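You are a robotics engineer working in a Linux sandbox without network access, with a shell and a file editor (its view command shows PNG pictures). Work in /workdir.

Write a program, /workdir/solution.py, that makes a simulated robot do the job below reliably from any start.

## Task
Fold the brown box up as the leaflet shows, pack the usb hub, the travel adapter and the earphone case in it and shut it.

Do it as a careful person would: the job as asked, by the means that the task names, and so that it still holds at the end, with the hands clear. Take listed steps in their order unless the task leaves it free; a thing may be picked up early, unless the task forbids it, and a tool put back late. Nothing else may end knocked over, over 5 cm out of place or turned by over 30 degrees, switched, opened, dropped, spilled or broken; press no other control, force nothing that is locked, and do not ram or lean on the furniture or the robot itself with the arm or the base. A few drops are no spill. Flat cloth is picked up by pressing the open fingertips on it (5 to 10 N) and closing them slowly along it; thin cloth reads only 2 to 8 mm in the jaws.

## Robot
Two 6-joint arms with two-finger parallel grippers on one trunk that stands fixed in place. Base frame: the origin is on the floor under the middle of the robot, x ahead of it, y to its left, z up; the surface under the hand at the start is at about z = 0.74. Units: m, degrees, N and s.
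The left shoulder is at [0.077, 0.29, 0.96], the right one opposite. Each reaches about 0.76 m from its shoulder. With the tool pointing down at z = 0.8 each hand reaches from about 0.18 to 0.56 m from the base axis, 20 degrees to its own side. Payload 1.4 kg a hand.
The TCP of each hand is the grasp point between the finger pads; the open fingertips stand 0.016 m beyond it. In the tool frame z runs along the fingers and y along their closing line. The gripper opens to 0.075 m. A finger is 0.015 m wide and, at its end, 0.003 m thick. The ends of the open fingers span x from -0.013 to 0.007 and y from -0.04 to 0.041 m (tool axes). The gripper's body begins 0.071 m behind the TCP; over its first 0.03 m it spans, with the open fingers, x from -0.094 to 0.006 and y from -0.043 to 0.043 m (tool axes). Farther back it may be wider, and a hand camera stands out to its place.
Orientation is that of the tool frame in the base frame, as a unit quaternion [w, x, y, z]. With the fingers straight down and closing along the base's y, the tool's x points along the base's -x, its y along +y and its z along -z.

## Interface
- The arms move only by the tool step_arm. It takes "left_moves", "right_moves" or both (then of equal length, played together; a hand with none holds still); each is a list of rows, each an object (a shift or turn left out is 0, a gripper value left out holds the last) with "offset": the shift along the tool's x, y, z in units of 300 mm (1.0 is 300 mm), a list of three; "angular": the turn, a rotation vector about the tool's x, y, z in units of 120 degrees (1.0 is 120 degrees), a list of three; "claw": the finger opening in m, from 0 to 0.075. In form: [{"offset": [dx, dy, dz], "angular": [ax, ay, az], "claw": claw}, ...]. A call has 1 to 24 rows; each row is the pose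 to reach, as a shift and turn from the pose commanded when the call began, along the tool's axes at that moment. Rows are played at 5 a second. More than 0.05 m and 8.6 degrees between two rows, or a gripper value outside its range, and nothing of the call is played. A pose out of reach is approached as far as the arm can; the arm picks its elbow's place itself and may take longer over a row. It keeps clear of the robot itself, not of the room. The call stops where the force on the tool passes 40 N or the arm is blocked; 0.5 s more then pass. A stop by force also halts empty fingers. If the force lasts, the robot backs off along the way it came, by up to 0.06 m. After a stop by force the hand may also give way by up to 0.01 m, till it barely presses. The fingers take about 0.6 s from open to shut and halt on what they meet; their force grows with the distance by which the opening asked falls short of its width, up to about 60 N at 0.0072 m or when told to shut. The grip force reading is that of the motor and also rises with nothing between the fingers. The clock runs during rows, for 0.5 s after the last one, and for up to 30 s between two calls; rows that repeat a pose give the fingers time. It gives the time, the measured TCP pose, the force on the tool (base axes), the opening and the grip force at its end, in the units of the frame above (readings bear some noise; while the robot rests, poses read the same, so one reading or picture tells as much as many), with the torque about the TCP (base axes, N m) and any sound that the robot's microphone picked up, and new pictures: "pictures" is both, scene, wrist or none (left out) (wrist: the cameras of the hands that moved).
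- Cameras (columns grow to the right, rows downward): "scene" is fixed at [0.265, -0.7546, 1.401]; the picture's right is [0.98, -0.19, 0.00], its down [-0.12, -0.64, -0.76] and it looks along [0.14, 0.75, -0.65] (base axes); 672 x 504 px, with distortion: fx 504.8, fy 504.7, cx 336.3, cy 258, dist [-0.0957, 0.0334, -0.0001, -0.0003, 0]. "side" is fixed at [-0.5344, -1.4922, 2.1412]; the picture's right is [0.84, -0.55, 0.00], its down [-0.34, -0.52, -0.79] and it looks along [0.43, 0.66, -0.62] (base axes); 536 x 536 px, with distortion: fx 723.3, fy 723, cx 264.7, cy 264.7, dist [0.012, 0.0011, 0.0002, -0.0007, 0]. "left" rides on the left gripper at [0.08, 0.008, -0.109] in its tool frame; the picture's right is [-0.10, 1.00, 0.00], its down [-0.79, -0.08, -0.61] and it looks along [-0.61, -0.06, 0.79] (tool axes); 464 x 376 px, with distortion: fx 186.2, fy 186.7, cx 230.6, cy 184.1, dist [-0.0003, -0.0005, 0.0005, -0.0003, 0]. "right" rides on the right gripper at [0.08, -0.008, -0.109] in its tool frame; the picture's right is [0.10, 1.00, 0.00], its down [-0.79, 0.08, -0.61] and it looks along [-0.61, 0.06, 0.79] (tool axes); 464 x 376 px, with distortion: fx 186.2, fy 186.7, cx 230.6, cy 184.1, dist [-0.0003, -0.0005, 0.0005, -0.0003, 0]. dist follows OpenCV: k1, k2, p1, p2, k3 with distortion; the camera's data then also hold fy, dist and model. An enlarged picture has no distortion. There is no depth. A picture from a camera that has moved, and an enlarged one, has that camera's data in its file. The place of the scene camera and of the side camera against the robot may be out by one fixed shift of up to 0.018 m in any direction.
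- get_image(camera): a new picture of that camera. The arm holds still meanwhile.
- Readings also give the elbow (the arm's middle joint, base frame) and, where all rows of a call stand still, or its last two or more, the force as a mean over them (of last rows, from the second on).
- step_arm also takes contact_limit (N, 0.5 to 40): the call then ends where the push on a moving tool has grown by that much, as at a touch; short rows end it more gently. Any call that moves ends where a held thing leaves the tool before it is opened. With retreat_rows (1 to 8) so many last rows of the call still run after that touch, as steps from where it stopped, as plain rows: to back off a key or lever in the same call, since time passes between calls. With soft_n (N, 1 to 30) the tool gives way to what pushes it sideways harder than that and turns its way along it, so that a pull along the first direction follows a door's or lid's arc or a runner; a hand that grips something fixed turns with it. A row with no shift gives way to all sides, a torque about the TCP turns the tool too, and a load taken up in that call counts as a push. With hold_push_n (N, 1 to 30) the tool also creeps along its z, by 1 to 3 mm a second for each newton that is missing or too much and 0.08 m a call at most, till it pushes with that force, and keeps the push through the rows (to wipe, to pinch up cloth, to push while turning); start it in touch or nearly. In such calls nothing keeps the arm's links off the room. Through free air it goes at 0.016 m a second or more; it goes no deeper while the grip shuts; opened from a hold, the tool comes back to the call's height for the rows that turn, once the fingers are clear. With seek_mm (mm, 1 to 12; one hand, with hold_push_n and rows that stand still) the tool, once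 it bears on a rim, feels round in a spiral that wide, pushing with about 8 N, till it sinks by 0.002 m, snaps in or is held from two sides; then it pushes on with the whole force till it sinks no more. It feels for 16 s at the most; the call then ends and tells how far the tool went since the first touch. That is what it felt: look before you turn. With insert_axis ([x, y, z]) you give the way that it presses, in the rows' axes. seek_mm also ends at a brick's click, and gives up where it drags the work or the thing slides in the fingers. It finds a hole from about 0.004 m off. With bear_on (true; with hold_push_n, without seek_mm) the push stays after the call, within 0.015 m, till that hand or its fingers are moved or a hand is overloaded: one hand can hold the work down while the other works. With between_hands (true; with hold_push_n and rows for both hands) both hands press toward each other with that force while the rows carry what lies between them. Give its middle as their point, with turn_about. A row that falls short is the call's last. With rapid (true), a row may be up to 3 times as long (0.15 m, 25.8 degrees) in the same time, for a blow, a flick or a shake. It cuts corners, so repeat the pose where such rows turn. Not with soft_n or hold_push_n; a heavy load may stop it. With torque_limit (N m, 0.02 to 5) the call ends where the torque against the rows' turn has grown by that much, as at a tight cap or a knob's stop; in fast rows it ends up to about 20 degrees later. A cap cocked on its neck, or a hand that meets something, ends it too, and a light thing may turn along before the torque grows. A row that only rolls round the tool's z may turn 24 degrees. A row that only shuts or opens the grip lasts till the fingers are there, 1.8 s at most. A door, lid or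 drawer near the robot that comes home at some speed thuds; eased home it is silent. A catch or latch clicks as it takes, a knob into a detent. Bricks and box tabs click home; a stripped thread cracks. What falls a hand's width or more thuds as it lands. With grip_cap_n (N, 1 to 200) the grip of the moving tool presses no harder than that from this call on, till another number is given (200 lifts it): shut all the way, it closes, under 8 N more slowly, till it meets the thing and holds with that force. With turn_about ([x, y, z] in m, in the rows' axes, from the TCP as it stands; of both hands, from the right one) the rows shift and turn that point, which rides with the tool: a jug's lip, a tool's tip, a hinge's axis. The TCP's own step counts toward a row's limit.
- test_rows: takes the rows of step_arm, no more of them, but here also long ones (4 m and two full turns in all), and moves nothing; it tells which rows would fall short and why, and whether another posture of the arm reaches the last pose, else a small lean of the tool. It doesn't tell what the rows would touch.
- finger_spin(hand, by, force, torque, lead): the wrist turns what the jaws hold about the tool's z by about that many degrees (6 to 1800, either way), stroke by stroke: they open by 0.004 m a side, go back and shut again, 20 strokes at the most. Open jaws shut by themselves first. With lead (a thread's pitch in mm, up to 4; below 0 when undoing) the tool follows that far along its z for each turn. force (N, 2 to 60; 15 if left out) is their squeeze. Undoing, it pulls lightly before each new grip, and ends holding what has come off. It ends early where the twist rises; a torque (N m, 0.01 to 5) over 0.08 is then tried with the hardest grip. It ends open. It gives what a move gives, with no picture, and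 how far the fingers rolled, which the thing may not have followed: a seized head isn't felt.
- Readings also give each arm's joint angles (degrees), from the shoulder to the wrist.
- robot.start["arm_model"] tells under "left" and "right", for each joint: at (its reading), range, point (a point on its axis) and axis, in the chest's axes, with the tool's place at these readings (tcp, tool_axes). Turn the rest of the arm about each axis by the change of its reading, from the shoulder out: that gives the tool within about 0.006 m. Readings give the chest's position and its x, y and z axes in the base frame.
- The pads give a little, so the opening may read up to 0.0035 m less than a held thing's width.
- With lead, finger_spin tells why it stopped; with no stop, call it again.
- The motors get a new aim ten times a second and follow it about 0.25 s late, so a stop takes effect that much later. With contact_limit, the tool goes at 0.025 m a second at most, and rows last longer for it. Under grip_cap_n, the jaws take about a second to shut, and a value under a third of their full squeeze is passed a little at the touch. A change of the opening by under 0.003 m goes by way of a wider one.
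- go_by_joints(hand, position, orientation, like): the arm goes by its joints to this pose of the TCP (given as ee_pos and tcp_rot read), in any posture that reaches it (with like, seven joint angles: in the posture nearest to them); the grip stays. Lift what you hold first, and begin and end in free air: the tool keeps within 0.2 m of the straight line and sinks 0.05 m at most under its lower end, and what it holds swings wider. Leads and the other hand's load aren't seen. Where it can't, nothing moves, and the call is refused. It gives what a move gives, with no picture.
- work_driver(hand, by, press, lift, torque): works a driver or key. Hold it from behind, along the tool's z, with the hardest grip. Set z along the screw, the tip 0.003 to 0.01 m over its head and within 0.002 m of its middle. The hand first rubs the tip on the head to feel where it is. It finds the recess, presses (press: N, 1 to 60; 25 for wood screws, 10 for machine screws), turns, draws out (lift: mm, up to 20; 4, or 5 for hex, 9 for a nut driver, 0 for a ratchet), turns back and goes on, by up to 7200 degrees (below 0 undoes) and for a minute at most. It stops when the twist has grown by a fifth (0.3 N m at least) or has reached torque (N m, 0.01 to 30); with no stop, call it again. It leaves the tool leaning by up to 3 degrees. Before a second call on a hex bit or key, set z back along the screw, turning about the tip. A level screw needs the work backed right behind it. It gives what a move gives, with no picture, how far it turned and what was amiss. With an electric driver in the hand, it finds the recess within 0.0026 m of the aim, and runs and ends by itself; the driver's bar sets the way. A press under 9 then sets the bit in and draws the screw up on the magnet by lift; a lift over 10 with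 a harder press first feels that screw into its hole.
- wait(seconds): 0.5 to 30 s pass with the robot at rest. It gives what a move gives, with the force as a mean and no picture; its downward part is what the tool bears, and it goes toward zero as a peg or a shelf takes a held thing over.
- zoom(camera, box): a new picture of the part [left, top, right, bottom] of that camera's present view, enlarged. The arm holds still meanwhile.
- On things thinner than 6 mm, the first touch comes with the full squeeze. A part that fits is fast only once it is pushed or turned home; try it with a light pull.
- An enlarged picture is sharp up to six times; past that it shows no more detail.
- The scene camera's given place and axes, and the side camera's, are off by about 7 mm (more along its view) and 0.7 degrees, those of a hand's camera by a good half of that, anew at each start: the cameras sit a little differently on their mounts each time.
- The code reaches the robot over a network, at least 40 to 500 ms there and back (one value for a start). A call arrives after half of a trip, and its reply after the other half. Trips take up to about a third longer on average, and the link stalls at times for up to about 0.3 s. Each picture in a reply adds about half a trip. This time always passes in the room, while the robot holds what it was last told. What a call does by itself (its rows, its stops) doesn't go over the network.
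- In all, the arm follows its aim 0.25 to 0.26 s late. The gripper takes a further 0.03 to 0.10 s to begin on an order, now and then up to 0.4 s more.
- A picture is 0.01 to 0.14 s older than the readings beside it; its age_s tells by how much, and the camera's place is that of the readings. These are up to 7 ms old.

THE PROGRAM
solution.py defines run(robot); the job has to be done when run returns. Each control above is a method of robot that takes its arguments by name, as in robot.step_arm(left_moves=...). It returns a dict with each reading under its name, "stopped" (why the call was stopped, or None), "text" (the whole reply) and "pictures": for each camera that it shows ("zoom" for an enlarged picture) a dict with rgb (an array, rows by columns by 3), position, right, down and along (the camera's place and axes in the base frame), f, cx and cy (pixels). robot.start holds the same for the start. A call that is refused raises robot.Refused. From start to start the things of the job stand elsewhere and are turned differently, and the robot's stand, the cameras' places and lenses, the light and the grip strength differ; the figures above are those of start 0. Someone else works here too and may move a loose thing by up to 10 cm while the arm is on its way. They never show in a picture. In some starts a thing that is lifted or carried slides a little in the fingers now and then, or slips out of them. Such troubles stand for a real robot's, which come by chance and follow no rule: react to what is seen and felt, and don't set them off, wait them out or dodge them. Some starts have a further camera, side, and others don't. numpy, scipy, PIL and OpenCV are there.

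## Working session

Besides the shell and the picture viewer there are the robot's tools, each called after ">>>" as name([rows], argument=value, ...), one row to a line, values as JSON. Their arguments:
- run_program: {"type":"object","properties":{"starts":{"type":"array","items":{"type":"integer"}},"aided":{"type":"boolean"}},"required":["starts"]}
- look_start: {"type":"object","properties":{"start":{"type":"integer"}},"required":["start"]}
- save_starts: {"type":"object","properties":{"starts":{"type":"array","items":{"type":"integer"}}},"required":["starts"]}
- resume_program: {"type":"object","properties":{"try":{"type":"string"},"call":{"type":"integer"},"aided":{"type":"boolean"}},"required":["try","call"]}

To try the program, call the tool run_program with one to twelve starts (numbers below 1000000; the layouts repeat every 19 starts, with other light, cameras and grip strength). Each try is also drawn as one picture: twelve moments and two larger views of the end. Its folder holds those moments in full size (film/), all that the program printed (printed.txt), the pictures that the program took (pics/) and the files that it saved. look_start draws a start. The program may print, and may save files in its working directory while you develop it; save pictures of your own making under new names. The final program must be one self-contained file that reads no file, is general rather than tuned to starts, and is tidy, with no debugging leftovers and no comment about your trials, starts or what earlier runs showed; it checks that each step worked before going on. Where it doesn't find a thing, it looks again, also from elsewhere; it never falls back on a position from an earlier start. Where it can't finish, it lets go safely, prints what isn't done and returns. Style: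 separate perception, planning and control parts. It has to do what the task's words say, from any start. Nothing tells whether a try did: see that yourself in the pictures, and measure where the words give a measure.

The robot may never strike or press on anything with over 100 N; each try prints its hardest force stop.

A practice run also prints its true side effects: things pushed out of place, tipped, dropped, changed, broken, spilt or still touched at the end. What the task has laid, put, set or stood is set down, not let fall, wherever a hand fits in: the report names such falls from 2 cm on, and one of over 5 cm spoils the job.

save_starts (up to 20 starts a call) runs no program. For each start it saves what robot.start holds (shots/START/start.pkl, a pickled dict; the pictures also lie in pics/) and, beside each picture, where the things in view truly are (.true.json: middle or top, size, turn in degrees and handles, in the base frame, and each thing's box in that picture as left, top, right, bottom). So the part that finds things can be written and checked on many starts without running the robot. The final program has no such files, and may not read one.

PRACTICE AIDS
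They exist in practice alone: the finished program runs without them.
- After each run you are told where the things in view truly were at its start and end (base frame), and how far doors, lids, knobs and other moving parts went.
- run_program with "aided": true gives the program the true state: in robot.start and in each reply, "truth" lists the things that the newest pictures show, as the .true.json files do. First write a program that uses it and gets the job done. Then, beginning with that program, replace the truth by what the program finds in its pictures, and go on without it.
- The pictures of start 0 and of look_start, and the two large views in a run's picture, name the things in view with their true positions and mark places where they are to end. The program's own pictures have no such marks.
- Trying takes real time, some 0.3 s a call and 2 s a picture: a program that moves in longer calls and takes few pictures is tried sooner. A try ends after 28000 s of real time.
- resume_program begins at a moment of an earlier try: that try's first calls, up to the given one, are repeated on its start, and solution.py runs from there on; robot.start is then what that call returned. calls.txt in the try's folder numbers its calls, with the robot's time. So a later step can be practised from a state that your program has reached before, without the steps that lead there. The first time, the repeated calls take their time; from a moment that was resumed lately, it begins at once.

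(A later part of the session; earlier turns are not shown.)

```bash
cd /workdir; cat src/f_work.py; cat dev/exp.py; cat dev/harness.py; ls dev | head -80
```

```text
class Worker:
    """Looks at the things and moves them about. Places in the box frame are in mm."""

    def __init__(self, robot):
        self.robot, self.arms, self.table = robot, Arms(robot), TableMap()
        self.items, self.box, self.station, self.planner = [Item(*spec) for spec in ITEMS], None, None, None
        self.calibration = Calibration(self.arms.model)
        for hand, model in self.arms.model.items():
            shot = robot.start["pictures"][hand]
            camera = Pose(shot["position"], nearest_rotation(np.c_[shot["right"], shot["down"], shot["along"]]))
            model.mount = model.read_tcp(self.arms.motors(hand)).inv() * camera

    # free moves

    def pose(self, point, R):
        return self.box.frame * Pose(vec(*point) * MM, R)

    def push(self, force, lever=(0, 0, 0)):
        R = self.box.frame.R
        return wrench(R @ vec(*force), R @ vec(*lever) * MM)

    def finger(self, hand, toward=(0, 0, 0)):
        """Where the fingertips are, or the one on that side."""
        tip = self.box.frame.inv() * self.arms.tip(hand)
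        return tip.p / MM + tip.R[:, 1] * np.sign(tip.R[:, 1] @ toward) * self.arms.width(hand) * 500

    def route(self, hand, goal, claw):
        relief = Relief(self.table, self.box, self.items, 0.015)
        points = gripper_points(max(claw, self.arms.width(hand)))
        return relief.over(between(self.arms.aim(hand), goal, 0.036), points, 0.022)

    def travel(self, goals, claw=0.0):
        """Take hands straight up, over all that is in the way, and down to their goals."""
        arms, ways = self.arms, {h: self.route(h, goal, claw) for h, goal in goals.items()}
        low = {h: arms.aim(h) for h in goals if ways[h][0].p[2] > arms.aim(h).p[2] + 0.012}
        if low:
            arms.follow({h: [p, p.shifted(0.006 * UP), ways[h][0]] for h, p in low.items()}, 0.03, slack=0.02, rest=0)
        arms.follow({h: way[1:] for h, way in ways.items()}, 0.042, 7.5, slack=0.03, rest=2,
                    claw={h: claw for h in goals}, grip_cap_n=200)
        high = {h: goal for h, goal in goals.items() if arms.aim(h).gap(goal)[0] > 0.001}
        if high:
            arms.follow(high, slack=0.015, rest=2)

    def stand_by(self, *hands):
        """Take these hands out of the other's way."""
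        goals = {h: look_pose(h, 0.3, 0.3, 0.93, 0, 0) for h in hands}
        goals = {h: goal for h, goal in goals.items() if self.arms.aim(h).gap(goal)[0] > 0.02}
        if goals:
            self.travel(goals)

    def let_go(self):
        """Stop pressing, open the jaws a little and lift both hands clear."""
        arms = self.arms
        arms.anchor()
        for hand in HANDS:
            if arms.width(hand) > 0.001 and arms.reply[hand + "_gripper_force"] > 2:
                arms.grip(hand, min(0.075, arms.width(hand) + 0.014), grip_cap_n=200)
            tip = arms.aim(hand)
            if tip.p[2] < TABLE_Z + 0.12:
                arms.follow({hand: tip.shifted(-0.03 * tip.R[:, 2])}, slack=0.03)
        if self.planner:
            for hand in HANDS:
                self.stand_by(hand)

    def hold(self, hand, point, R, force=18, brace=(0, 0, 0)):
        """Pin the card down with the shut fingers, and lean against a push that is to come."""
        point = vec(*point)
        self.travel({hand: self.pose(point + 9 * UP, R)})
        down, pinned = -UP * min(force, self.arms.firmest(hand)), self.pose(point - UP, R)
        self.arms.follow({hand: [self.pose(point, R), (pinned, self.push(down)), (pinned, self.push(down + brace))]}, 0.005)

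    # looking

    def picture(self, hand):
        shot = self.arms.listen(self.robot.get_image(camera=hand))["pictures"][hand]
        return Picture(shot, hand, self.arms.links(hand), self.arms.width(hand), self.arms.model[hand])

    def floor(self, x, y):
        """The height that a thing at this place stands on."""
        poses, spot = self.box.poses(), self.table.cells(vec(x, y))
        flat = [poses[n](p.corners) for n, p in PANELS.items() if poses[n].R[2, 2] > 0.99]
        return 0.003 * self.table.cover(flat)[spot]

    def survey(self):
        """Look the table over: learn the arms' errors, and where the blank, the items and the bare table are."""
        self.arms.anchor()
        pictures, place = [], None
        for offset in (vec(0, 0, 0), vec(-0.03, 0, 0.03), vec(0, 0, -0.03)):
            fresh = []
            for views in SURVEY:
                self.arms.follow({h: between(self.arms.aim(h), view.shifted(offset), 0.04)[1:] for h, view in views.items()},
                                 0.042, 7.5, slack=0.03, claw={h: 0.0 for h in HANDS}, rest=3)
                fresh += [self.picture(h) for h in HANDS]
            pictures, place = fresh, self.calibration.learn(fresh)
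            if place is not None:
                self.box = Box(*place)
                if all([find_item(item, pictures, self.floor) for item in self.items]):
                    break
        else:
            raise Trouble("the blank or an item isn't to be seen")
        for picture in pictures:
            self.table.add(picture, [self.box] + self.items)
        self.table.finish([self.box] + self.items)
        self.station = choose_station(self.table)
        self.planner = Planner(self.arms.model, self.table, self.items, self.station)

    def refine(self):
        """Learn the arms' errors once more, in postures like those of the work."""
        pictures = []
        for views in WORK_VIEWS:
            self.travel({h: self.pose(p, rx(lean) @ rz(turn) @ DOWN) for h, (p, lean, turn) in zip(HANDS, views)})
            pictures += [self.picture(h) for h in HANDS]
        place = self.calibration.learn(pictures, self.box.state[:3])
        if place is not None:
            self.box = Box(*place)

    def look(self, hand):
        """Measure the box from where this hand is, or failing that from higher up."""
        self.box.loosen(0.006, 2.0)
        if track_box(self.box, self.picture(hand)):
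            return
        start, claw = self.arms.aim(hand), round(self.arms.width(hand), 3)
        for height in (0.16, 0.21):
            self.travel({hand: look_pose(hand, 0.37, 0.2, TABLE_Z + height, -50, 8)})
            if track_box(self.box, self.picture(hand)):
                self.travel({hand: start}, max(claw, 0.0))
                return self.box.loosen(0.002, 1.0)
        raise Trouble("the box isn't to be seen")

    def look_from(self, hand, point, R, claw=0.0):
        self.travel({hand: self.pose(point, R)}, claw)
        self.look(hand)

    def find(self, item):
        """Look for an item round where it was last, then all over the table."""
        views = [self.planner.view(item.state, swing) for swing in (0, 50, -50)]
        views += [(h, pair[h]) for pair in SURVEY[:5] for h in HANDS]
        pictures = []
        for hand, pose in views:
            self.stand_by(OTHER[hand])
            self.travel({hand: pose})
            pictures = pictures[-2:] + [self.picture(hand)]
            if len(pictures) > 1 and find_item(item, pictures, self.floor):
                return
        raise Trouble("the %s isn't to be seen" % item.name)

    # moving things

    def move_item(self, item, move):
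        """Carry out a transfer. Wherever the item is afterwards, it has been seen there."""
        arms, (hand, grasp, width, opening) = self.arms, move.grasp
        self.stand_by(OTHER[hand])
        planned = item.frame
        self.travel({hand: (planned * grasp).shifted(0.05 * UP)}, opening)
        if not confirm_item(item, [self.picture(hand)]):
            return self.find(item)
        shift, turn = planned.gap(item.frame)
        if shift > 0.01 or turn > 15:
            return
        if not opening:
            return self.draw_item(item, move)
        try:
            arms.follow({hand: [(item.frame * grasp).shifted(0.035 * UP), item.frame * grasp]}, 0.012)
            arms.settle(hand, 0.002, 2)
            arms.grip(hand, 0.0, rows=7, grip_cap_n=30)
            if not width - 0.007 < arms.width(hand) < width + 0.011:
                raise Trouble("the grasp missed")
            way = carry(item, move, Relief(self.table, self.box, [i for i in self.items if i is not item], 0.01))
            above = way[-1].shifted(0.012 * UP)
            arms.follow({hand: way[:-1] + [above]}, 0.022, 7.5, slack=0.01, carrying=True)
            arms.settle(hand, 0.002, 1, carrying=True)
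            arms.follow({hand: [way[-1], (way[-1].shifted(-0.001 * UP), wrench(-1.5 * UP))]}, 0.005, carrying=True)
            item.state, item.foot = move.goal, self.floor(*move.goal[:2])
            arms.grip(hand, min(0.075, arms.width(hand) + 0.013), grip_cap_n=200)
            arms.follow({hand: [way[-1], way[-1].shifted(0.055 * UP)]}, slack=0.01, rest=2)
            if confirm_item(item, [self.picture(hand)]):
                return
        except Trouble:
            item.state = np.r_[arms.tip(hand).p[:2], item.state[2]]
            self.let_go()
        self.find(item)

    def draw_item(self, item, move):
        """The shut fingers, pressed on the item, take it along the table."""
        hand, start, end = move.grasp.hand, item.frame * move.grasp.pose, on_table(*move.goal, move.foot) * move.grasp.pose
        down, pull = wrench(-7 * UP), wrench(3 * unit(end.p - start.p) - 7 * UP)
        self.arms.follow({hand: [start.shifted(0.01 * UP), start, (start, down), (start, pull), (end, pull), (end, down)]},
                         0.008)
        self.arms.follow({hand: [end, end.shifted(0.05 * UP)]}, slack=0.02)
        item.state = move.goal
        self.find(item)

    def drag(self, goal):
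        """Two fingertips, pressed on the card, take the box along to the goal."""
        arms, tracks, down = self.arms, self.planner.tracks(self.box, goal), 9
        R = {h: self.planner.leaning(h, *tracks[h]) for h in HANDS}
        self.travel({h: Pose(tracks[h][0] + 0.01 * UP, R[h]) for h in HANDS})
        arms.follow({h: [Pose(tracks[h][0] + MM * UP, R[h]), (Pose(tracks[h][0], R[h]), wrench(-down * UP))]
                     for h in HANDS}, 0.005)
        ways = {}
        for h, track in tracks.items():
            off, way = (arms.tip(h).p - track[0]) * (1, 1, 0), track[-1] - track[0]
            pull = wrench(0.45 * down * way / max(0.01, np.linalg.norm(way)) - down * UP)
            ways[h] = [(Pose(p + off, R[h]), pull) for p in track] + [(Pose(track[-1] + off, R[h]), wrench(-down * UP))]
        arms.follow(ways, 0.012)
        self.box.state[:3] = goal
        self.box.loosen(0.008, 3.0)
        lifted = {h: Pose(arms.tip(h).p, R[h]) for h in HANDS}
        arms.follow({h: [p, p.shifted(0.085 * UP)] for h, p in lifted.items()}, slack=0.02, rest=2)
        self.look("left")

    def place_box(self, goal, within=(0.01, 0.015, 4)):
        """See that the box lies at the goal, give or take so much."""
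        for _ in range(5):
            if (np.abs(self.box.state[:3] - goal) < within).all():
                return
            self.drag(goal)
        raise Trouble("the box can't be put straight")
from harness import *
def run(robot):
    def extra(job):
        job.watch=['front wall','wall top','inner wall']; job.tease=1
        trace(job,['click_wall'])
    drive(robot,extra=extra)
import sol,pickle,time,traceback,copy,os
from sol import *
np.set_printoptions(precision=1,suppress=True,linewidth=250)
SHORT={'near side':'Ns','far side':'Fs','near front ear':'Nfe','far front ear':'Ffe','near back ear':'Nbe','far back ear':'Fbe','front wall':'fw','wall top':'top','inner wall':'in','back wall':'bw','lid':'lid','near wing':'Nw','far wing':'Fw','flap':'flap'}
def tname(k): return 'brown box '+k.replace('near','right').replace('far','left').replace('wing','lid wing').replace('flap','lid flap')
class Spy:
    def __init__(s,robot):
        s._r=robot; s.start=robot.start; s.Refused=robot.Refused; s.n=0; s.truth={}; s.fresh=set(); s.clock=0; s.f=open('log.txt','w'); s.note(robot.start)
    def log(s,*a): print('[%d %.0f]'%(s.n,s.clock),*a,file=s.f,flush=True)
    def note(s,r):
        s.clock=r.get('clock',s.clock)
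        if r.get('truth'): s.fresh=set()
        for t in r.get('truth',[]): s.truth[t['name']]=t; s.fresh.add(t['name'])
        for l in r['text'].split('\n'):
            if not l.startswith(('left_','right_','chest','clock','left joints','right joints','stops so','a new pic','taken')) and 'of its own' not in l and l.strip(): s.log('  MSG',l[:170])
    def __getattr__(s,k):
        def f(**a):
            try: r=getattr(s._r,k)(**a)
            except s.Refused as e: s.log('  REFUSED',k,e); raise
            s.n+=1; s.note(r); return r
        return f
def boxline(job):
    b=job.box; r=job.robot; t=r.truth.get('brown box'); o='%.0f %.0f %.1f'%(b.state[0]*1000,b.state[1]*1000,b.state[2])
    if t: o+=' (%.0f %.0f %.0f)'%(t['centre'][0]*1000,t['centre'][1]*1000,t['yaw']%360-180)
    for k,v in SHORT.items():
        tr=r.truth[tname(k)]['now'] if tname(k) in r.fresh else None; key=(round(b.angle(k)/2),tr and round(tr/2))
        if (abs(b.angle(k))>2 or abs(tr or 0)>2) and job.said.get(k)!=key: o+=' %s=%.0f'%(v,b.angle(k))+('' if tr is None else '(%.0f)'%tr)
        job.said[k]=key
    return o
class Logged(Job):
    def picture(s,hand):
        p=Job.picture(s,hand); s.pics.append(dict(n=s.robot.n,hand=hand,q=p.joints,w=s.arms.width(hand),box=copy.deepcopy(s.box),items=[(i.state,i.foot) for i in s.items],errors=p.model.errors.copy(),truth={k:s.robot.truth[k] for k in s.robot.fresh})); return p
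    def look(s,hand):
        Job.look(s,hand); s.robot.log(' look',hand[0],boxline(s),'a%d/%.2f'%FIT[-1])
    def bite(s,*a):
        r=Job.bite(s,*a); s.robot.log(' bite',a[1].name,'behind %.1f'%a[3],r); return r
    def sweep(s,*a):
        r=Job.sweep(s,*a); s.robot.log(' sweep',a[1].name,'top %.0f felt %.0f'%(a[3],r)); return r
    def drag(s,goal): s.robot.log(' drag',goal*[1000,1000,1]); Job.drag(s,goal)
    def let_go(s): s.robot.log(' LET GO',' <- '.join(l.strip().split('\n')[0].split(',',1)[-1] for l in traceback.format_exc().split('File')[::-1][:4]),traceback.format_exc().strip().split('\n')[-1][:120]); Job.let_go(s)
    def find(s,item): s.robot.log(' FIND',item.name); Job.find(s,item)
    def pack(s):
        if getattr(s,'tease',0):
            s.tease=0; item=min(s.items,key=lambda i:i.state[0]); s.robot.log(' TEASE')
            for _ in range(3):
                least=0.203+item.state[0]-item.block[:,0].min()
                if item.state[0]<least+0.008: break
                goal=item.state.copy(); goal[0]=max(least,goal[0]-0.07)
                tip=Pose(item.frame(item.size[2]*MM*UP),s.planner.leaning('left',item.state,goal))
                s.move_item(item,Transfer(Grasp('left',item.frame.inv()*tip,0.,0.),goal,0.))
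            s.robot.log(' TEASED')
        Job.pack(s)
    def itemline(s,i):
        t=s.robot.truth.get(i.name); return '%s %s'%(i.name[:3],i.state*[1000,1000,1])+(' (%.0f %.0f %.0f z%.0f)'%(t['centre'][0]*1000,t['centre'][1]*1000,t['yaw'],t['centre'][2]*1000-740) if t else '')
    def move_item(s,item,m):
        g=m.grasp; R=(item.frame*g.pose).R
        s.robot.log(' move',s.itemline(item),g.hand[0],'head %.0f lean %.0f open %.0f'%(heading(R),np.degrees(np.arccos(-R[2,2])),g.opening*1000),'to',m.goal*[1000,1000,1])
        Job.move_item(s,item,m); s.robot.log('  now',s.itemline(item))
FIT=[(0,0)]; _fit=sol.fit_box
def fit_spy(*a):
    r=_fit(*a); FIT.append(r[3:]); return r
sol.fit_box=fit_spy
def loadjob(f):
    job=pickle.load(open(f,'rb'))
    for m in job.arms.model.values(): m.upright=m.chain(np.zeros(6))
    for b in (job.box,job.planner and job.planner.ready):
        if b and not hasattr(b,'cases'): b.cases=()
    return job
def save(job,name):
    r=job.robot; job.robot=job.arms.robot=None; job.n=r.n; hook=job.arms.__dict__.pop('follow',None)
    try: pickle.dump(job,open(name,'wb'))
    finally:
        job.robot=job.arms.robot=r
        if hook: job.arms.follow=hook
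def drive(robot,last=99,resume=None,extra=None):
    r=Spy(robot); t0=time.time()
    if resume:
        job=loadjob(resume); job.robot=job.arms.robot=r; r.n=job.n; job.arms.reply=robot.start if 'left_ee_pos' in robot.start else job.arms.reply
    else:
        job=Logged(r); job.said={}; job.pics=[]; job.next=0
    if extra: extra(job)
    steps=job.steps()
    try:
        while job.next<min(last,len(steps)):
            name,step=steps[job.next]; r.log('STEP',job.next,name,'real %.0f cpu %.0f'%(time.time()-t0,time.process_time()))
            job.attempt(step); job.next+=1
            if job.next==1: r.log(' station',job.station*1000,boxline(job),*[job.itemline(i) for i in job.items])
            save(job,'at_%d.pkl'%r.n)
        r.log('END real %.0f'%(time.time()-t0)); print('ok',r.n)
    except Exception as e:
        r.log('FAILED',traceback.format_exc()[-900:]); print('FAILED',name,repr(e)[:100])
        try: Job.let_go(job)
        except Exception: pass
    save(job,'end.pkl'); return job
def trace(job,names,cams=('left',)):
    """picture + truth after every follow inside these methods"""
    a=job.arms; r=job.robot; follow=a.follow
    def f(ways,*x,**k):
        try: follow(ways,*x,**k)
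        finally:
            st=[s.name for s in traceback.extract_stack()]
            if set(names)&set(st) and 'travel' not in st[-2:-1]:
                for c in cams: a.listen(r.get_image(camera=c))
                t=r.truth['brown box']; o=''
                for h in HANDS:
                    if a.aim(h).p[2]<.9:
                        B=job.box.frame.inv(); o+=' %s %s e%s F%s w%.0f'%(h[0],(B*a.tip(h)).p*1000,(B.R@(a.tip(h).p-a.aim(h).p))*1000,np.round(B.R@a.force[h][:3]).astype(int),a.width(h)*1000)
                r.log('  T',o,'box %.0f %.0f %.0f z%.0f'%(t['centre'][0]*1000,t['centre'][1]*1000,t['yaw']%360-180,t['centre'][2]*1000-741),*['%s=%.0f'%(SHORT[k],r.truth[tname(k)]['now']) for k in job.watch if tname(k) in r.fresh])
    a.follow=f
    def undo(): del a.follow
    return undo
__pycache__
cal.pkl
calib.pkl
cl1.py
cl2.py
cl3.py
clear.pkl
clear2.pkl
clear_a.pkl
core.py
corners.py
ctl.py
dbg.py
dry.py
e1.py
ed.py
exp.py
exp_survey_old.py
fold.py
fold_ok1.py
geo.py
harness.py
k.pkl
kin.py
lay.py
lib0.py
map.png
mkcal.py
mos.py
ortho.py
outl.py
reach.py
rep.py
replay.py
s2.py
s3.py
slab.png
sol.py
spheres.pkl
st.py
surv.py
t.py
t2.py
t_moved.py
t_reach.py
tl.py
tr.py
v102.png
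v2.py
views.py
views.txt
vis.py
vz.py
```

```bash
cd /workdir; cat src/c_see.py
```

```text
# ---------------------------------------------------------------- perception

def finger_solids(opening):
    """The gripper's fingers and body as convex lumps in the tool frame."""
    finger = [(x, opening * 500 + y, z) for x, ys, z in [(8, (0, 3), 17), (-8, (0, 3), 17), (10, (0, 27), -39),
                                                         (-102, (0, 18), -39), (12, (0, 27), -62)] for y in ys]
    body = [(x, y, z) for x, wide, z in [(-5, 60, -50), (-102, 60, -50), (-5, 60, -90), (30, 25, -130)]
            for y in (-wide, wide)]
    return [np.array(finger) * MM, np.array(finger) * (1, -1, 1) * MM, np.array(body) * MM]


class Picture:
    """A picture of a hand camera, sorted by colour. The gripper's grey and the table's blue give the white."""

    def __init__(self, shot, hand, joints, opening, model):
        self.hand, self.joints, self.model, self.patches = hand, joints, model, {}
        self.focal, self.centre = vec(shot["f"], shot.get("fy", shot["f"])), vec(shot["cx"], shot["cy"])
        lens = np.array([[self.focal[0], 0, self.centre[0]], [0, self.focal[1], self.centre[1]], [0, 0, 1]])
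        self.rgb = cv2.undistort(shot["rgb"], lens, np.array(shot.get("dist", np.zeros(5)), float))
        self.shape = self.rgb.shape[:2]
        self.clear = cv2.erode(1 - self.draw(finger_solids(opening), model.mount), np.ones((9, 9)), borderValue=0) > 0
        soft = np.log(cv2.GaussianBlur(self.rgb.astype(np.float32), (0, 0), 1.0) + 2)
        warm, green = soft[..., 0] - soft[..., 2], soft[..., 1] - (soft[..., 0] + soft[..., 2]) / 2
        lit = self.clear & (soft.mean(-1) > np.log(15))
        u, v = self.centre.astype(int)
        grey = np.median(warm[v + 115:v + 180, u - 35:u + 35])
        blue = lit & (warm < grey - 0.2)
        if blue.sum() < 2000:
            warm, green = warm - grey + 0.35, green - 0.07
        else:
            warm, green = warm - np.median(warm[blue]), green - np.median(green[blue])
        plain = lit & (np.abs(green) < 0.16)
        self.light = cv2.GaussianBlur(self.rgb.mean(-1, dtype=np.float32), (0, 0), 0.7)
        self.lines = self.light < 0.72 * cv2.morphologyEx(self.light, cv2.MORPH_CLOSE, np.ones((9, 9)))
        self.masks = {"table": plain & (warm < 0.17), "grey": plain & (warm >= 0.17) & (warm < 0.53),
                      "card": plain & (warm >= 0.53) & (warm < 1.2), "orange": lit & (warm > 1.25),
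                      "green": lit & (green > 0.22) & (warm < 0.6)}

    @property
    def camera(self):
        return self.model.camera(self.joints)

    def pixels(self, points, camera):
        local = (points - camera.p) @ camera.R
        return local[..., :2] / np.maximum(local[..., 2:], 1e-3) * self.focal + self.centre

    def ground(self, pixels, height=0.0):
        """Where the rays through these pixels meet the level at that height over the table."""
        camera = self.camera
        rays = np.c_[(np.atleast_2d(pixels) - self.centre) / self.focal, np.ones(len(np.atleast_2d(pixels)))] @ camera.R.T
        return camera.p + rays * ((TABLE_Z + height - camera.p[2]) / np.minimum(rays[:, 2], -1e-3))[:, None]

    def draw(self, solids, camera, scale=1.0):
        """The silhouette of convex solids."""
        mask = np.zeros([int(n * scale) for n in self.shape], np.uint8)
        for solid in solids:
            depth = (solid - camera.p) @ camera.R[:, 2] - 0.02
            if depth.max() <= 0:
                continue
            if depth.min() <= 0:
                a, b, da, db = solid[depth > 0, None], solid[depth <= 0], depth[depth > 0, None], depth[depth <= 0]
                solid = np.vstack([a[:, 0], (a + (b - a) * (da / (da - db))[..., None]).reshape(-1, 3)])
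            corners = np.round(((self.pixels(solid, camera) + 0.5) * scale - 0.5) * 8).astype(np.int32)
            cv2.fillConvexPoly(mask, cv2.convexHull(corners), 1, shift=3)
        return mask

    def filled(self, colour):
        """The patches of a colour without thin fringes and without small holes."""
        if colour not in self.patches:
            mask = self.masks[colour].view(np.uint8)
            if colour == "grey":
                card = cv2.morphologyEx(self.masks["card"].view(np.uint8), cv2.MORPH_OPEN, np.ones((3, 3)))
                mask = mask & (1 - cv2.dilate(card, np.ones((3, 3))))
            rims, nesting = cv2.findContours(cv2.morphologyEx(mask, cv2.MORPH_OPEN, np.ones((3, 3))),
                                             cv2.RETR_CCOMP, cv2.CHAIN_APPROX_SIMPLE)
            holes = [r for i, r in enumerate(rims) if nesting[0, i, 3] >= 0 and cv2.contourArea(r) < 500]
            mask = cv2.drawContours(mask.copy(), holes, -1, 1, cv2.FILLED)
            self.patches[colour] = cv2.morphologyEx(mask, cv2.MORPH_CLOSE, np.ones((5, 5)))
        return self.patches[colour]

    def votes(self, colour, against, scale):
        """For each pixel, what speaks for and against its belonging to a thing of that colour."""
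        mine = self.masks[colour] if colour == "card" else self.filled(colour)
        votes = np.where(mine, 1, -sum(self.masks[c] for c in against).astype(np.float32))
        return cv2.resize(votes, [int(n * scale) for n in self.shape[::-1]], interpolation=cv2.INTER_AREA) / scale ** 2


def sample(image, pixels):
    pixels = np.clip(pixels, -1e4, 1e4).astype(np.float32)
    return cv2.remap(image, pixels[..., 0], pixels[..., 1], cv2.INTER_LINEAR)


def climb(score, start, steps, least):
    """Pattern search for the best score; each step is halved till it is below its least."""
    best, value, steps = np.array(start, float), score(start), np.array(steps, float)
    for _ in range(40):
        moving = np.flatnonzero(steps >= least)
        if not len(moving):
            break
        before = value
        for i in moving:
            for sign in (1, -1):
                trial = best.copy()
                trial[i] += sign * steps[i]
                got = score(trial)
                if got > value:
                    best, value = trial, got
                    break
        if value == before:
            steps /= 2
    return best, value


def overlap(thing, pictures, colour, against, scale):
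    """A function that tells how well the thing, in a given state, covers its colour in these pictures."""
    views = [(p, p.camera, p.votes(colour, against, scale)) for p in pictures]

    def score(state):
        solids = thing.solids(state)
        return sum(float(np.vdot(votes, p.draw(solids, camera, scale))) for p, camera, votes in views)
    return score


def search_box(box, pictures, reach, turn):
    """Put the box where its silhouette matches best, within that shift and turn of its present place."""
    score = overlap(box, pictures, "card", ["table", "grey"], 0.25)
    shifts, flat = np.arange(-reach, reach + 1e-6, 0.05), np.zeros(len(CREASES))
    seeds = [box.state + np.r_[x, y, yaw, flat] for x in shifts[np.abs(shifts) < 0.13] for y in shifts
             for yaw in np.arange(-turn, turn + 1, 20)]
    tops = sorted(seeds, key=score)[-3:]
    box.state = max((climb(score, s, np.r_[0.02, 0.02, 8, flat], np.r_[0.002, 0.002, 0.8, flat + 1]) for s in tops),
                    key=lambda found: found[1])[0]


def card_outline(picture, poses, camera):
    """Points of the panels' rims that lie on the silhouette: place, way out in the picture and panel."""
    rims = np.concatenate([poses[n](p.rim) for n, p in PANELS.items()], 1)
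    ways = np.concatenate([p.ways @ poses[n].R.T for n, p in PANELS.items()])
    owner = np.concatenate([np.full(len(p.ways), i) for i, p in enumerate(PANELS.values())])
    mask = picture.draw([poses[n](p.corners) for n, p in PANELS.items()], camera, 3)
    at = picture.pixels(rims, camera)
    along = picture.pixels(rims[0] + ways * MM, camera) - at[0]
    length = np.linalg.norm(along, axis=1)
    usable = (length > 0.2) & ((rims[0] - camera.p) @ camera.R[:, 2] > 0.04)
    found, rows = [], np.arange(len(ways))
    for sign in (1, -1):
        out = sign * along[:, ::-1] * (1, -1) / (length[:, None] + 1e-9)
        face = (((at[1] - at[0]) * out).sum(1) > 0).astype(int)
        beyond = at[face, rows][:, None] + out[:, None] * vec(0.9, 2.5, 4.5)[:, None]
        keep = usable & ~sample(mask, beyond * 3 + 1).any(1) & sample(picture.clear.view(np.uint8), beyond).all(1)
        found.append((rims[face, rows][keep], out[keep], owner[keep]))
    return [np.concatenate(part) for part in zip(*found)]


def card_edges(picture, at, out, radius):
    """How far along each way out the card gives way to the table (pixels), whether it does, and whether that is in view."""
    steps, side = np.arange(-radius - 4, radius + 4.1, 0.5), 8
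    line = at[:, None] + out[:, None] * steps[:, None]
    card, table = (sample(picture.masks[c].astype(np.float32), line) for c in ("card", "table"))
    colour = sample(cv2.GaussianBlur(picture.rgb.astype(np.float32), (0, 0), 0.6), line)
    warm = np.log((colour[..., 0] + 2) / (colour[..., 2] + 2))
    seen = (card + table > 0.5)[:, [len(steps) // 2 - side, len(steps) // 2 + side]].all(1)
    fits = (card[:, :-2 * side] > 0.5) & (table[:, 2 * side:] > 0.5)
    drop = (warm[:, side - 2:-side - 2] - warm[:, side + 2:2 - side]) * (1 - 0.4 * np.abs(steps[side:-side]) / radius)
    first = np.where(fits, drop, 0).argmax(1)
    rows = np.arange(len(at))
    run = colour[rows[:, None], first[:, None] + np.arange(2 * side + 1)]
    inner = run[:, :3].sum(1)
    blue = run[..., 2] - run[..., 0] * (inner[:, 2:] + 1) / (inner[:, :1] + 1)
    share = np.clip(blue / np.maximum(blue[:, -4:].mean(1, keepdims=True), 1), -0.2, 1.2)
    return steps[first + 2 * side] + 0.25 - 0.5 * share.sum(1), fits[rows, first] & (drop[rows, first] > 0.12), seen


def fit_box(box, picture, camera, camera_doubt, radii):
    """Fit the box's state and the camera to the card's edges.

    Gives the state, the camera, their joint covariance, the edges that agree and their share of those expected."""
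    state, n = box.state.copy(), len(box.state)
    prior = np.zeros((n + 6, n + 6))
    prior[:n, :n], prior[n:, n:] = np.linalg.inv(box.cov), np.diag(np.repeat(camera_doubt, 3) ** -2.0)
    moved, first, information, agree, share = np.zeros(n + 6), camera, prior, 0, 0.0
    for radius in radii:
        poses = box.poses(state)
        points, out, owner = card_outline(picture, poses, camera)
        if len(points) < 10:
            break
        at = picture.pixels(points, camera)
        miss, ok, seen = card_edges(picture, at, out, radius)
        pull = np.stack([((picture.pixels(points + 1e-5 * e, camera) - at) * out).sum(1) / 1e-5 for e in np.eye(3)], 1)
        J = np.zeros((len(points), n + 6))
        J[:, :2], J[:, 2] = pull[:, :2], np.radians(np.cross(points - poses[None].p, pull)[:, 2])
        for i, name in enumerate(PANELS):
            mine = owner == i
            while mine.any() and name:
                panel = PANELS[name]
                if name in CREASES:
                    torque = np.cross(points[mine] - poses[name](panel.hinge), pull[mine])
                    J[mine, 3 + CREASES.index(name)] = np.radians(torque @ (poses[name].R @ panel.axis))
                name = panel.parent
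        J[:, n:n + 3], J[:, n + 3:] = -pull, -np.cross(points - camera.p, pull)
        step = np.zeros(n + 6)
        for _ in range(4):
            weight = ok / (1 + ((miss - J @ step) / max(0.6, radius / 4)) ** 2) / max(1.0, radius / 3) ** 2
            information = prior + J.T @ (J * weight[:, None])
            step = np.linalg.solve(information, J.T @ (weight * miss) - prior @ moved)
        moved += step
        state, camera = box.state + moved[:n], Pose(first.p + moved[n:n + 3], rot(moved[n + 3:]) @ first.R)
        agree = int((ok & (np.abs(miss - J @ step) < 1.2)).sum())
        share = agree / max((ok | seen).sum(), len(points) / 2)
    return state, camera, np.linalg.inv(information), agree, share


def track_box(box, picture):
    """Bring what is known of the box up to date from a picture. False if the box isn't made out in it."""
    cover, cases, still = overlap(box, [picture], "card", ["table"], 0.5), box.cases, np.zeros(len(CREASES))
    kept = box.state.copy()

    def match(case):
        box.either(case)
        best = climb(cover, box.state, np.r_[0.006, 0.006, 2, still], np.r_[0.003, 0.003, 1, still + 1])[1]
        return best + 100 * (case is cases[0])

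    def score(state):
        return cover(state) - 25 * (((state - before) / spread) ** 2).sum()
    for lost in (False, True):
        if lost:
            search_box(box, [picture], 0.1, 20)
        if cases:
            box.either(max(cases, key=match))
        state, before, spread = box.state.copy(), box.state.copy(), np.sqrt(np.diag(box.cov))
        doubtful = spread > np.r_[0, 0, 0, still + 4]
        for _ in range(2):
            for i in np.flatnonzero(doubtful[3:]) + 3:
                trials, limits = np.tile(state, (25, 1)), RANGES.get(CREASES[i - 3].split()[-1], (-10, 130))
                trials[:, i] = np.clip(before[i] + np.linspace(-3, 3, 25) * spread[i], *limits)
                state = max(trials, key=score)
            state = climb(score, state, doubtful * np.r_[0.004, 0.004, 1.5, still + 3], np.r_[0.002, 0.002, 0.7, still + 1.5])[0]
        box.state = state
        state, _, cov, agree, share = fit_box(box, picture, picture.camera, (0.001, 0.005), (8, 5, 3, 2, 2))
        if agree >= 30 and share >= 0.5:
            box.state, box.cov = state, cov[:len(state), :len(state)]
            return True
        box.state = kept.copy()
        if cases:
            box.either(*cases)
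    return False


def sight_blank(picture, guess, lost):
    """Where the camera is against the flat blank, with the weights of that; None if the blank isn't made out."""
    box = Box(*guess)
    search_box(box, [picture], 0.3 if lost else 0, 40 if lost else 0)
    _, camera, cov, agree, share = fit_box(box, picture, picture.camera, (0.02, 0.1), (16, 12, 8, 5, 3, 2, 2))
    if agree < 40 or share < 0.5:
        return None
    turn = np.kron(np.eye(2), box.frame.R.T)
    cov = 0.16 * turn @ cov[-6:, -6:] @ turn.T + np.diag(np.repeat([0.0003, 0.001], 3) ** 2)
    return box.frame.inv() * camera, np.linalg.cholesky(np.linalg.inv(cov)).T, box.state[:3]


class Calibration:
    """Learns the errors of both arms from their cameras' sights of the flat blank."""

    def __init__(self, models):
        self.models, self.sights, self.places = models, [], []

    def misfit(self, sight, errors, place):
        hand, joints, seen, weights, _ = sight
        camera = on_table(*place).inv() * self.models[hand].camera(joints, errors)
        return weights @ np.r_[seen.p - camera.p, rotvec(seen.R @ camera.R.T)]

    def solve(self, rounds):
        n = len(ArmModel.PRIOR)
        scale = np.r_[ArmModel.PRIOR, ArmModel.PRIOR, np.tile([1, 1, 100], len(self.places))]
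        for _ in range(rounds):
            x = np.concatenate([self.models[h].errors for h in HANDS] + self.places)
            A = np.diag(1 / scale ** 2)
            b = -A @ np.where(np.arange(len(x)) < 2 * n, x, 0)
            misses = [self.misfit(s, self.models[s[0]].errors, self.places[s[4]]) for s in self.sights]
            usual = max(12.0, 2 * np.median([m @ m for m in misses]))
            for sight, miss in zip(self.sights, misses):
                mine = np.r_[HANDS.index(sight[0]) * n + np.arange(n), 2 * n + 3 * sight[4] + np.arange(3)]
                J = np.stack([(self.misfit(sight, *np.split(x[mine] + 1e-6 * e, [n])) - miss) / 1e-6
                              for e in np.eye(n + 3)], 1)
                trust = 1 / (1 + miss @ miss / usual) if len(self.sights) > 6 and rounds > 2 else 1
                A[np.ix_(mine, mine)] += trust * J.T @ J
                b[mine] -= trust * J.T @ miss
            x += np.linalg.solve(A, b)
            self.models["left"].errors, self.models["right"].errors = x[:n], x[n:2 * n]
            self.places = list(x[2 * n:].reshape(-1, 3))

    def learn(self, pictures, guess=None):
        """Add pictures of the blank lying at one place. Gives that place, if both hands have seen it."""
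        epoch, seen = len(self.places), {h: 0 for h in HANDS}
        for picture in sorted(pictures, key=lambda p: -p.masks["card"].sum()):
            hand, known = picture.hand, len(self.places) > epoch
            lost = guess is None and not seen[hand]
            found = sight_blank(picture, self.places[epoch] if known else (0.37, 0.05, 0) if lost else guess, lost)
            if found:
                self.places += [] if known else [found[2]]
                self.sights.append((hand, picture.joints, *found[:2], epoch))
                seen[hand] += 1
                if seen[hand] < 3 and not epoch:
                    self.solve(2)
        if not any(seen.values()):
            return None
        self.solve(4)
        return self.places[epoch] if all(seen.values()) else None


def find_item(item, pictures, floor, near=None):
    """Fit the item to the patches of its colour; floor(x, y) tells what it stands on. True if it is there."""
    against = [c for c in ("table", "card", "grey", "orange", "green") if c != item.colour]
    seeds = []
    for picture in pictures:
        patches = cv2.morphologyEx(picture.filled(item.colour), cv2.MORPH_OPEN, np.ones((5, 5)))
        _, _, stats, middles = cv2.connectedComponentsWithStats(patches)
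        for area, middle in zip(stats[1:, cv2.CC_STAT_AREA], middles[1:]):
            spot = picture.ground(middle, item.shape[:, 2].mean())[0]
            size = area * ((spot - picture.camera.p) @ picture.camera.R[:, 2] / picture.focal[0] / MM) ** 2
            if (0.2 < size / item.size[0] / item.size[1] < 4 and 0.15 < spot[0] < 0.72 and abs(spot[1]) < 0.58
                    and (near is None or np.linalg.norm(spot[:2] - near[:2]) < 0.16)
                    and all(np.linalg.norm(spot[:2] - s) > 0.025 for s in seeds)):
                seeds.append(spot[:2])
    score, found, foot = overlap(item, pictures, item.colour, against, 0.5), [], item.foot
    for seed in seeds:
        item.foot = floor(*seed)
        state = max((np.r_[seed, yaw] for yaw in range(0, 180, 30)), key=score)
        state = climb(score, state, (0.008, 0.008, 12), (0.003, 0.003, 4))[0]
        found.append((likeness(item, state, pictures), state))
    if not found or max(f[0] for f in found) < 0.45:
        item.foot = foot
        return False
    state = max(found, key=lambda f: f[0])[1]
    item.foot = floor(*state[:2])
    score = overlap(item, pictures, item.colour, against, 1)
    item.state = max((climb(score, state + (0, 0, turn), (0.002, 0.002, 10), (0.0004, 0.0004, 1))
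                      for turn in (0, 60, 120)), key=lambda fit: fit[1])[0]
    return True


def confirm_item(item, pictures):
    """Refit the item close to where it was. False if it isn't seen there."""
    against = [c for c in ("table", "card", "grey", "orange", "green") if c != item.colour]
    state = climb(overlap(item, pictures, item.colour, against, 1), item.state, (0.003, 0.003, 4), (0.0004, 0.0004, 1))[0]
    if likeness(item, state, pictures) < 0.5:
        return False
    item.state = state
    return True


def likeness(item, state, pictures):
    """The share of the item's colour within its silhouette, less that round about it.

    The hub has blue ports, and is darker than paper."""
    inside, around, ports = np.zeros((3, 2))
    for picture in pictures:
        body, mine = picture.draw(item.solids(state), picture.camera), picture.filled(item.colour) > 0
        width = 2 * int(np.sqrt(body.sum()) / 6) + 7
        ring = cv2.dilate(body, np.ones((width, width))) > cv2.dilate(body, np.ones((5, 5)))
        alike = mine & (picture.light < 1.25 * np.median(picture.light[body > 0])) if body.any() else mine
        for total, part, has in ((inside, body > 0, mine), (around, ring, alike),
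                                 (ports, body > 0, mine & picture.masks["table"])):
            total += (part & picture.clear & has).sum(), (part & picture.clear).sum()
    blank = max(0.0, 0.3 - 10 * ports[0] / (ports[1] + 1)) if item.colour == "grey" else 0
    return inside[0] / (inside[1] + 30) - around[0] / (around[1] + 1) - blank


class TableMap:
    """Where the table is bare, as a grid over x and y."""

    CELL, CORNER, SHAPE = 0.0025, vec(0.1, -0.7), (300, 560)

    def __init__(self):
        self.points = np.dstack([np.indices(self.SHAPE).transpose(1, 2, 0) * self.CELL + self.CORNER,
                                 np.full(self.SHAPE, TABLE_Z)])
        self.bare, self.other = np.zeros(self.SHAPE), np.zeros(self.SHAPE)

    def add(self, picture, things):
        """Count in a picture. What the known things cover in it tells nothing; the places under them are bare."""
        camera = picture.camera
        covered = cv2.dilate(picture.draw([s for t in things for s in t.solids()], camera), np.ones((9, 9))) > 0
        table = picture.masks["table"] & ~(cv2.dilate(picture.lines.view(np.uint8), np.ones((3, 3))) > 0)
        at, rays = picture.pixels(self.points, camera), self.points - camera.p
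        weight = (rays @ camera.R[:, 2] > 0.03) * np.abs(rays[..., 2]) / np.linalg.norm(rays, axis=-1) ** 3
        self.bare += weight * sample((table & ~covered).astype(np.float32), at)
        self.other += weight * sample((picture.clear & ~table & ~covered).astype(np.float32), at)

    def cells(self, points):
        index = np.round((np.asarray(points)[..., :2] - self.CORNER) / self.CELL).astype(int)
        return tuple(np.moveaxis(np.clip(index, 0, np.array(self.SHAPE) - 1), -1, 0))

    def cover(self, solids):
        mask = np.zeros(self.SHAPE, np.uint8)
        for solid in solids:
            corners = np.round((solid[:, 1::-1] - self.CORNER[::-1]) / self.CELL * 8).astype(np.int32)
            cv2.fillConvexPoly(mask, cv2.convexHull(corners), 1, shift=3)
        return mask

    def finish(self, things):
        under = cv2.dilate(self.cover([s for t in things for s in t.solids()]), np.ones((17, 17))) > 0
        taken = ~np.where(self.bare + self.other > 0.5, self.bare > 0.6 * self.other, under)
        _, labels, stats, _ = cv2.connectedComponentsWithStats(taken.view(np.uint8))
        self.free = ~taken | (stats[labels, cv2.CC_STAT_AREA] < 150)
        depth = cv2.distanceTransform((~self.free).view(np.uint8), cv2.DIST_L2, 3) * self.CELL
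        self.heights = np.where(self.free, 0, np.minimum(0.015 + 2 * depth, 0.3)).astype(np.float32)
        self.heights[self.points[..., 0] < 0.5] = np.minimum(self.heights, 0.03)[self.points[..., 0] < 0.5]
```

```bash
cd /workdir; ls runs/104_start67/pics | head -100 | tr '\n' ' '; echo; cat runs/104_start67/calls.txt | head -130 | awk '{printf "%s:%s:%s ", $1,$2,$4}'; echo; cat dev/dry.py | head -80; nproc
```

```text
000_left.json 000_left.png 000_right.json 000_right.png 000_scene.json 000_scene.png 000_side.json 000_side.png 004_left.json 004_left.png 005_right.json 005_right.png 008_left.json 008_left.png 009_right.json 009_right.png 012_left.json 012_left.png 013_right.json 013_right.png 016_left.json 016_left.png 017_right.json 017_right.png 020_left.json 020_left.png 021_right.json 021_right.png 025_left.json 025_left.png 026_right.json 026_right.png 030_left.json 030_left.png 031_right.json 031_right.png 037_left.json 037_left.png 051_left.json 051_left.png 055_left.json 055_left.png 068_left.json 068_left.png 071_left.json 071_left.png 079_left.json 079_left.png 086_left.json 086_left.png 089_left.json 089_left.png 090_right.json 090_right.png 093_left.json 093_left.png 094_right.json 094_right.png 096_left.json 096_left.png 097_right.json 097_right.png 100_left.json 100_left.png 101_right.json 101_right.png 104_left.json 104_left.png 105_right.json 105_right.png 108_left.json 108_left.png 109_right.json 109_right.png 112_left.json 112_left.png 113_right.json 113_right.png 116_left.json 116_left.png 117_right.json 117_right.png 123_left.json 123_left.png 135_left.json 135_left.png 147_left.json 147_left.png 159_left.json 159_left.png 161_left.json 161_left.png 172_left.json 172_left.png 174_left.json 174_left.png 185_left.json 185_left.png 188_left.json 188_left.png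 
1:1.0:go_by_joints 2:2.0:go_by_joints 3:4.3:step_arm 4:4.7:get_image 5:5.2:get_image 6:9.3:step_arm 7:9.7:get_image 8:10.4:get_image 9:13.8:step_arm 10:14.3:get_image 11:14.8:get_image 12:17.7:step_arm 13:18.1:get_image 14:18.6:get_image 15:22.8:step_arm 16:23.2:get_image 17:23.8:get_image 18:29.7:step_arm 19:30.8:step_arm 20:31.2:get_image 21:31.9:get_image 22:37.8:step_arm 23:40.3:step_arm 24:40.8:get_image 25:41.4:get_image 26:47.8:step_arm 27:53.0:step_arm 28:54.7:step_arm 29:55.1:get_image 30:57.6:step_arm 31:59.1:step_arm 32:60.6:step_arm 33:63.9:step_arm 34:69.6:step_arm 35:71.1:step_arm 36:72.6:step_arm 37:74.7:step_arm 38:76.6:step_arm 39:78.9:step_arm 40:79.2:get_image 41:82.7:step_arm 42:84.4:step_arm 43:84.8:get_image 44:87.3:step_arm 45:89.0:step_arm 46:90.4:step_arm 47:93.5:step_arm 48:98.8:step_arm 49:100.3:step_arm 50:102.5:step_arm 51:104.3:step_arm 52:106.6:step_arm 53:107.0:get_image 54:112.6:step_arm 55:113.0:get_image 56:116.6:step_arm 57:118.5:step_arm 58:121.0:step_arm 59:125.5:step_arm 60:128.8:step_arm 61:129.1:get_image 62:131.5:step_arm 63:133.4:step_arm 64:135.9:step_arm 65:139.6:step_arm 66:143.0:step_arm 67:143.4:get_image 68:148.2:step_arm 69:148.7:get_image 70:149.3:get_image 71:152.0:step_arm 72:152.4:get_image 73:152.9:get_image 74:157.2:step_arm 75:157.6:get_image 76:158.2:get_image 77:163.2:step_arm 78:163.5:get_image 79:164.2:get_image 80:168.8:step_arm 81:170.5:step_arm 82:170.9:get_image 83:171.5:get_image 84:174.1:step_arm 85:174.6:get_image 86:175.2:get_image 87:181.2:step_arm 88:182.7:step_arm 89:183.1:get_image 90:183.6:get_image 91:186.2:step_arm 92:186.5:get_image 93:187.1:get_image 94:190.3:step_arm 95:193.7:step_arm 96:197.2:step_arm 97:198.8:step_arm 98:199.2:get_image 99:201.4:step_arm 100:204.9:step_arm 101:207.6:step_arm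 102:211.5:step_arm 103:214.3:wait 104:217.2:step_arm 105:220.7:step_arm 106:222.7:step_arm 107:224.3:step_arm 108:224.7:get_image 109:226.9:step_arm 110:230.5:step_arm 111:233.2:step_arm 112:237.3:step_arm 113:240.2:wait 114:242.9:step_arm 115:246.4:step_arm 116:248.3:step_arm 117:250.0:step_arm 118:250.4:get_image 119:252.5:step_arm 120:255.9:step_arm 121:258.6:step_arm 122:262.8:step_arm 123:265.6:wait 124:268.3:step_arm 125:271.8:step_arm 126:273.7:step_arm 127:275.4:step_arm 128:275.8:get_image 129:280.1:step_arm 130:280.5:get_image 
import sys,glob
from harness import *
import geo
class DryArms(Arms):
    def links(s,h): return s.goal[h]
    def width(s,h): return s.w[h]
    def settle(s,*a,**k): pass
    def wait(s,t): s.t+=t
    def anchor(s): pass
    def claws(s,claw,cap):
        for h,w in (claw or {}).items(): s.w[h]=max(w,s.held) if cap and (cap<100 or s.held==.008) else w
    def grip(s,h,w,rows=4,**o): s.claws({h:w},o.get('grip_cap_n')); s.t+=rows/5+.8; s.calls+=1
    def play(s,paths,forces,rest=1,touching=(),claw=None,**o):
        s.claws(claw,o.get('grip_cap_n')); n=max(map(len,paths.values())); s.t+=(n+1+rest)/5+.8; s.calls+=1; s.clicks+=('left' in forces and forces['left'][-1][2]<-25)*2
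        fr=[f for f in traceback.extract_stack() if 'sol.py' in f.filename and f.name not in('follow','attempt')]; where='/'.join(f.name for f in fr[-3:])+':%d'%fr[-1].lineno
        for i in range(n):
            q={h:paths[h][min(i,len(paths[h])-1)] if h in paths else s.goal[h] for h in HANDS}
            c=geo.clearance(s.model,q,s.w); old=s.worst.get(where,np.full(4,999.)); s.worst[where]=np.minimum(old,c)
        for h in paths:
            j=np.degrees(np.abs(np.diff([s.goal[h]]+paths[h],axis=0)).max())
            if j>24: print('   JUMP',where,h,round(j))
            s.goal[h],s.force[h]=paths[h][-1],forces[h][-1]
class Dry(Job):
    def look(s,h):
        s.arms.t+=.5; s.npics+=1
        if s.box.cases: s.box.either(s.box.cases[-1 if s.box.cases[0] in (LID_SPRUNG,FRONT_SPRUNG) else 0])
        s.box.cov=np.diag(np.minimum(np.diag(s.box.cov),4))
    def lock_front(s): s.arms.held=.008; Job.lock_front(s); s.arms.held=.003
    def picture(s,h): s.npics+=1
    def bite(s,h,c,*a): s.arms.held=(c.length+9)*MM; r=Job.bite(s,h,c,*a); s.arms.held=.003; return r
    def sweep(s,h,c,R,top,a): return Job.sweep(s,h,c,R,top,a)+4
    def move_item(s,item,m):
        g=m.grasp; R=(item.frame*g.pose).R; way=carry(item,m,Relief(s.table,s.box,[i for i in s.items if i is not item],.01)); loc=np.degrees(np.arcsin(g.pose.R[2,1]))
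        s.moves.append('%s:%s h%.0f l%.0f t%.0f r%.0f->%s z%.0f'%(item.name[0],g.hand[0],heading(R),np.degrees(np.arccos(-R[2,2])),(heading(g.pose.R)+45)%90-45,loc,'box' if m.foot else '%.2f,%.2f'%tuple(m.goal[:2]),max(p.p[2] for p in way)*1000-740))
        s.arms.held=g.width; Job.move_item(s,item,m); s.arms.held=.003
    def find(s,item): pass
    def attempt(s,a): a()
    def let_go(s): raise
sol.confirm_item=lambda *a:True
class Cal:
    def learn(s,*a): return None
def dry(job,steps=None,y=None,limit=(22,18,12,12)):
    job.__class__=Dry; a=job.arms; a.__class__=DryArms; a.w={h:0. for h in HANDS}; a.held=.003; a.t=0; a.calls=0; a.worst={}; job.npics=0; job.moves=[]; job.calibration=Cal()
    a.reply={**a.reply,'left_gripper_force':9,'right_gripper_force':9}
    if y is not None: job.station[:2]=STATION_X,y; job.planner=Planner(a.model,job.table,job.items,job.station)
    S=job.steps(); t0=time.time()
    for i in steps or range(1,len(S)):
        if i=='ready': job.box=copy.deepcopy(job.planner.ready); continue
        try: S[i][1]()
        except Trouble as e: print('  TROUBLE',S[i][0],e,[f'{f.name}:{f.lineno}' for f in traceback.extract_tb(e.__traceback__)][-5:])
        for k,c in a.worst.items():
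            if (c<limit).any(): print('   close',S[i][0],k,c.astype(int))
        a.worst={}
    print(' y %.3f'%job.station[1],'t %.0f calls %d pics %d cpu %.0f'%(a.t,a.calls,job.npics,time.time()-t0),' | '.join(job.moves))
if __name__=='__main__':
    for y in map(float,sys.argv[1:]): dry(loadjob(glob.glob('/workdir/runs/087_start0/at_*.pkl')[0]),y=y)
2
```

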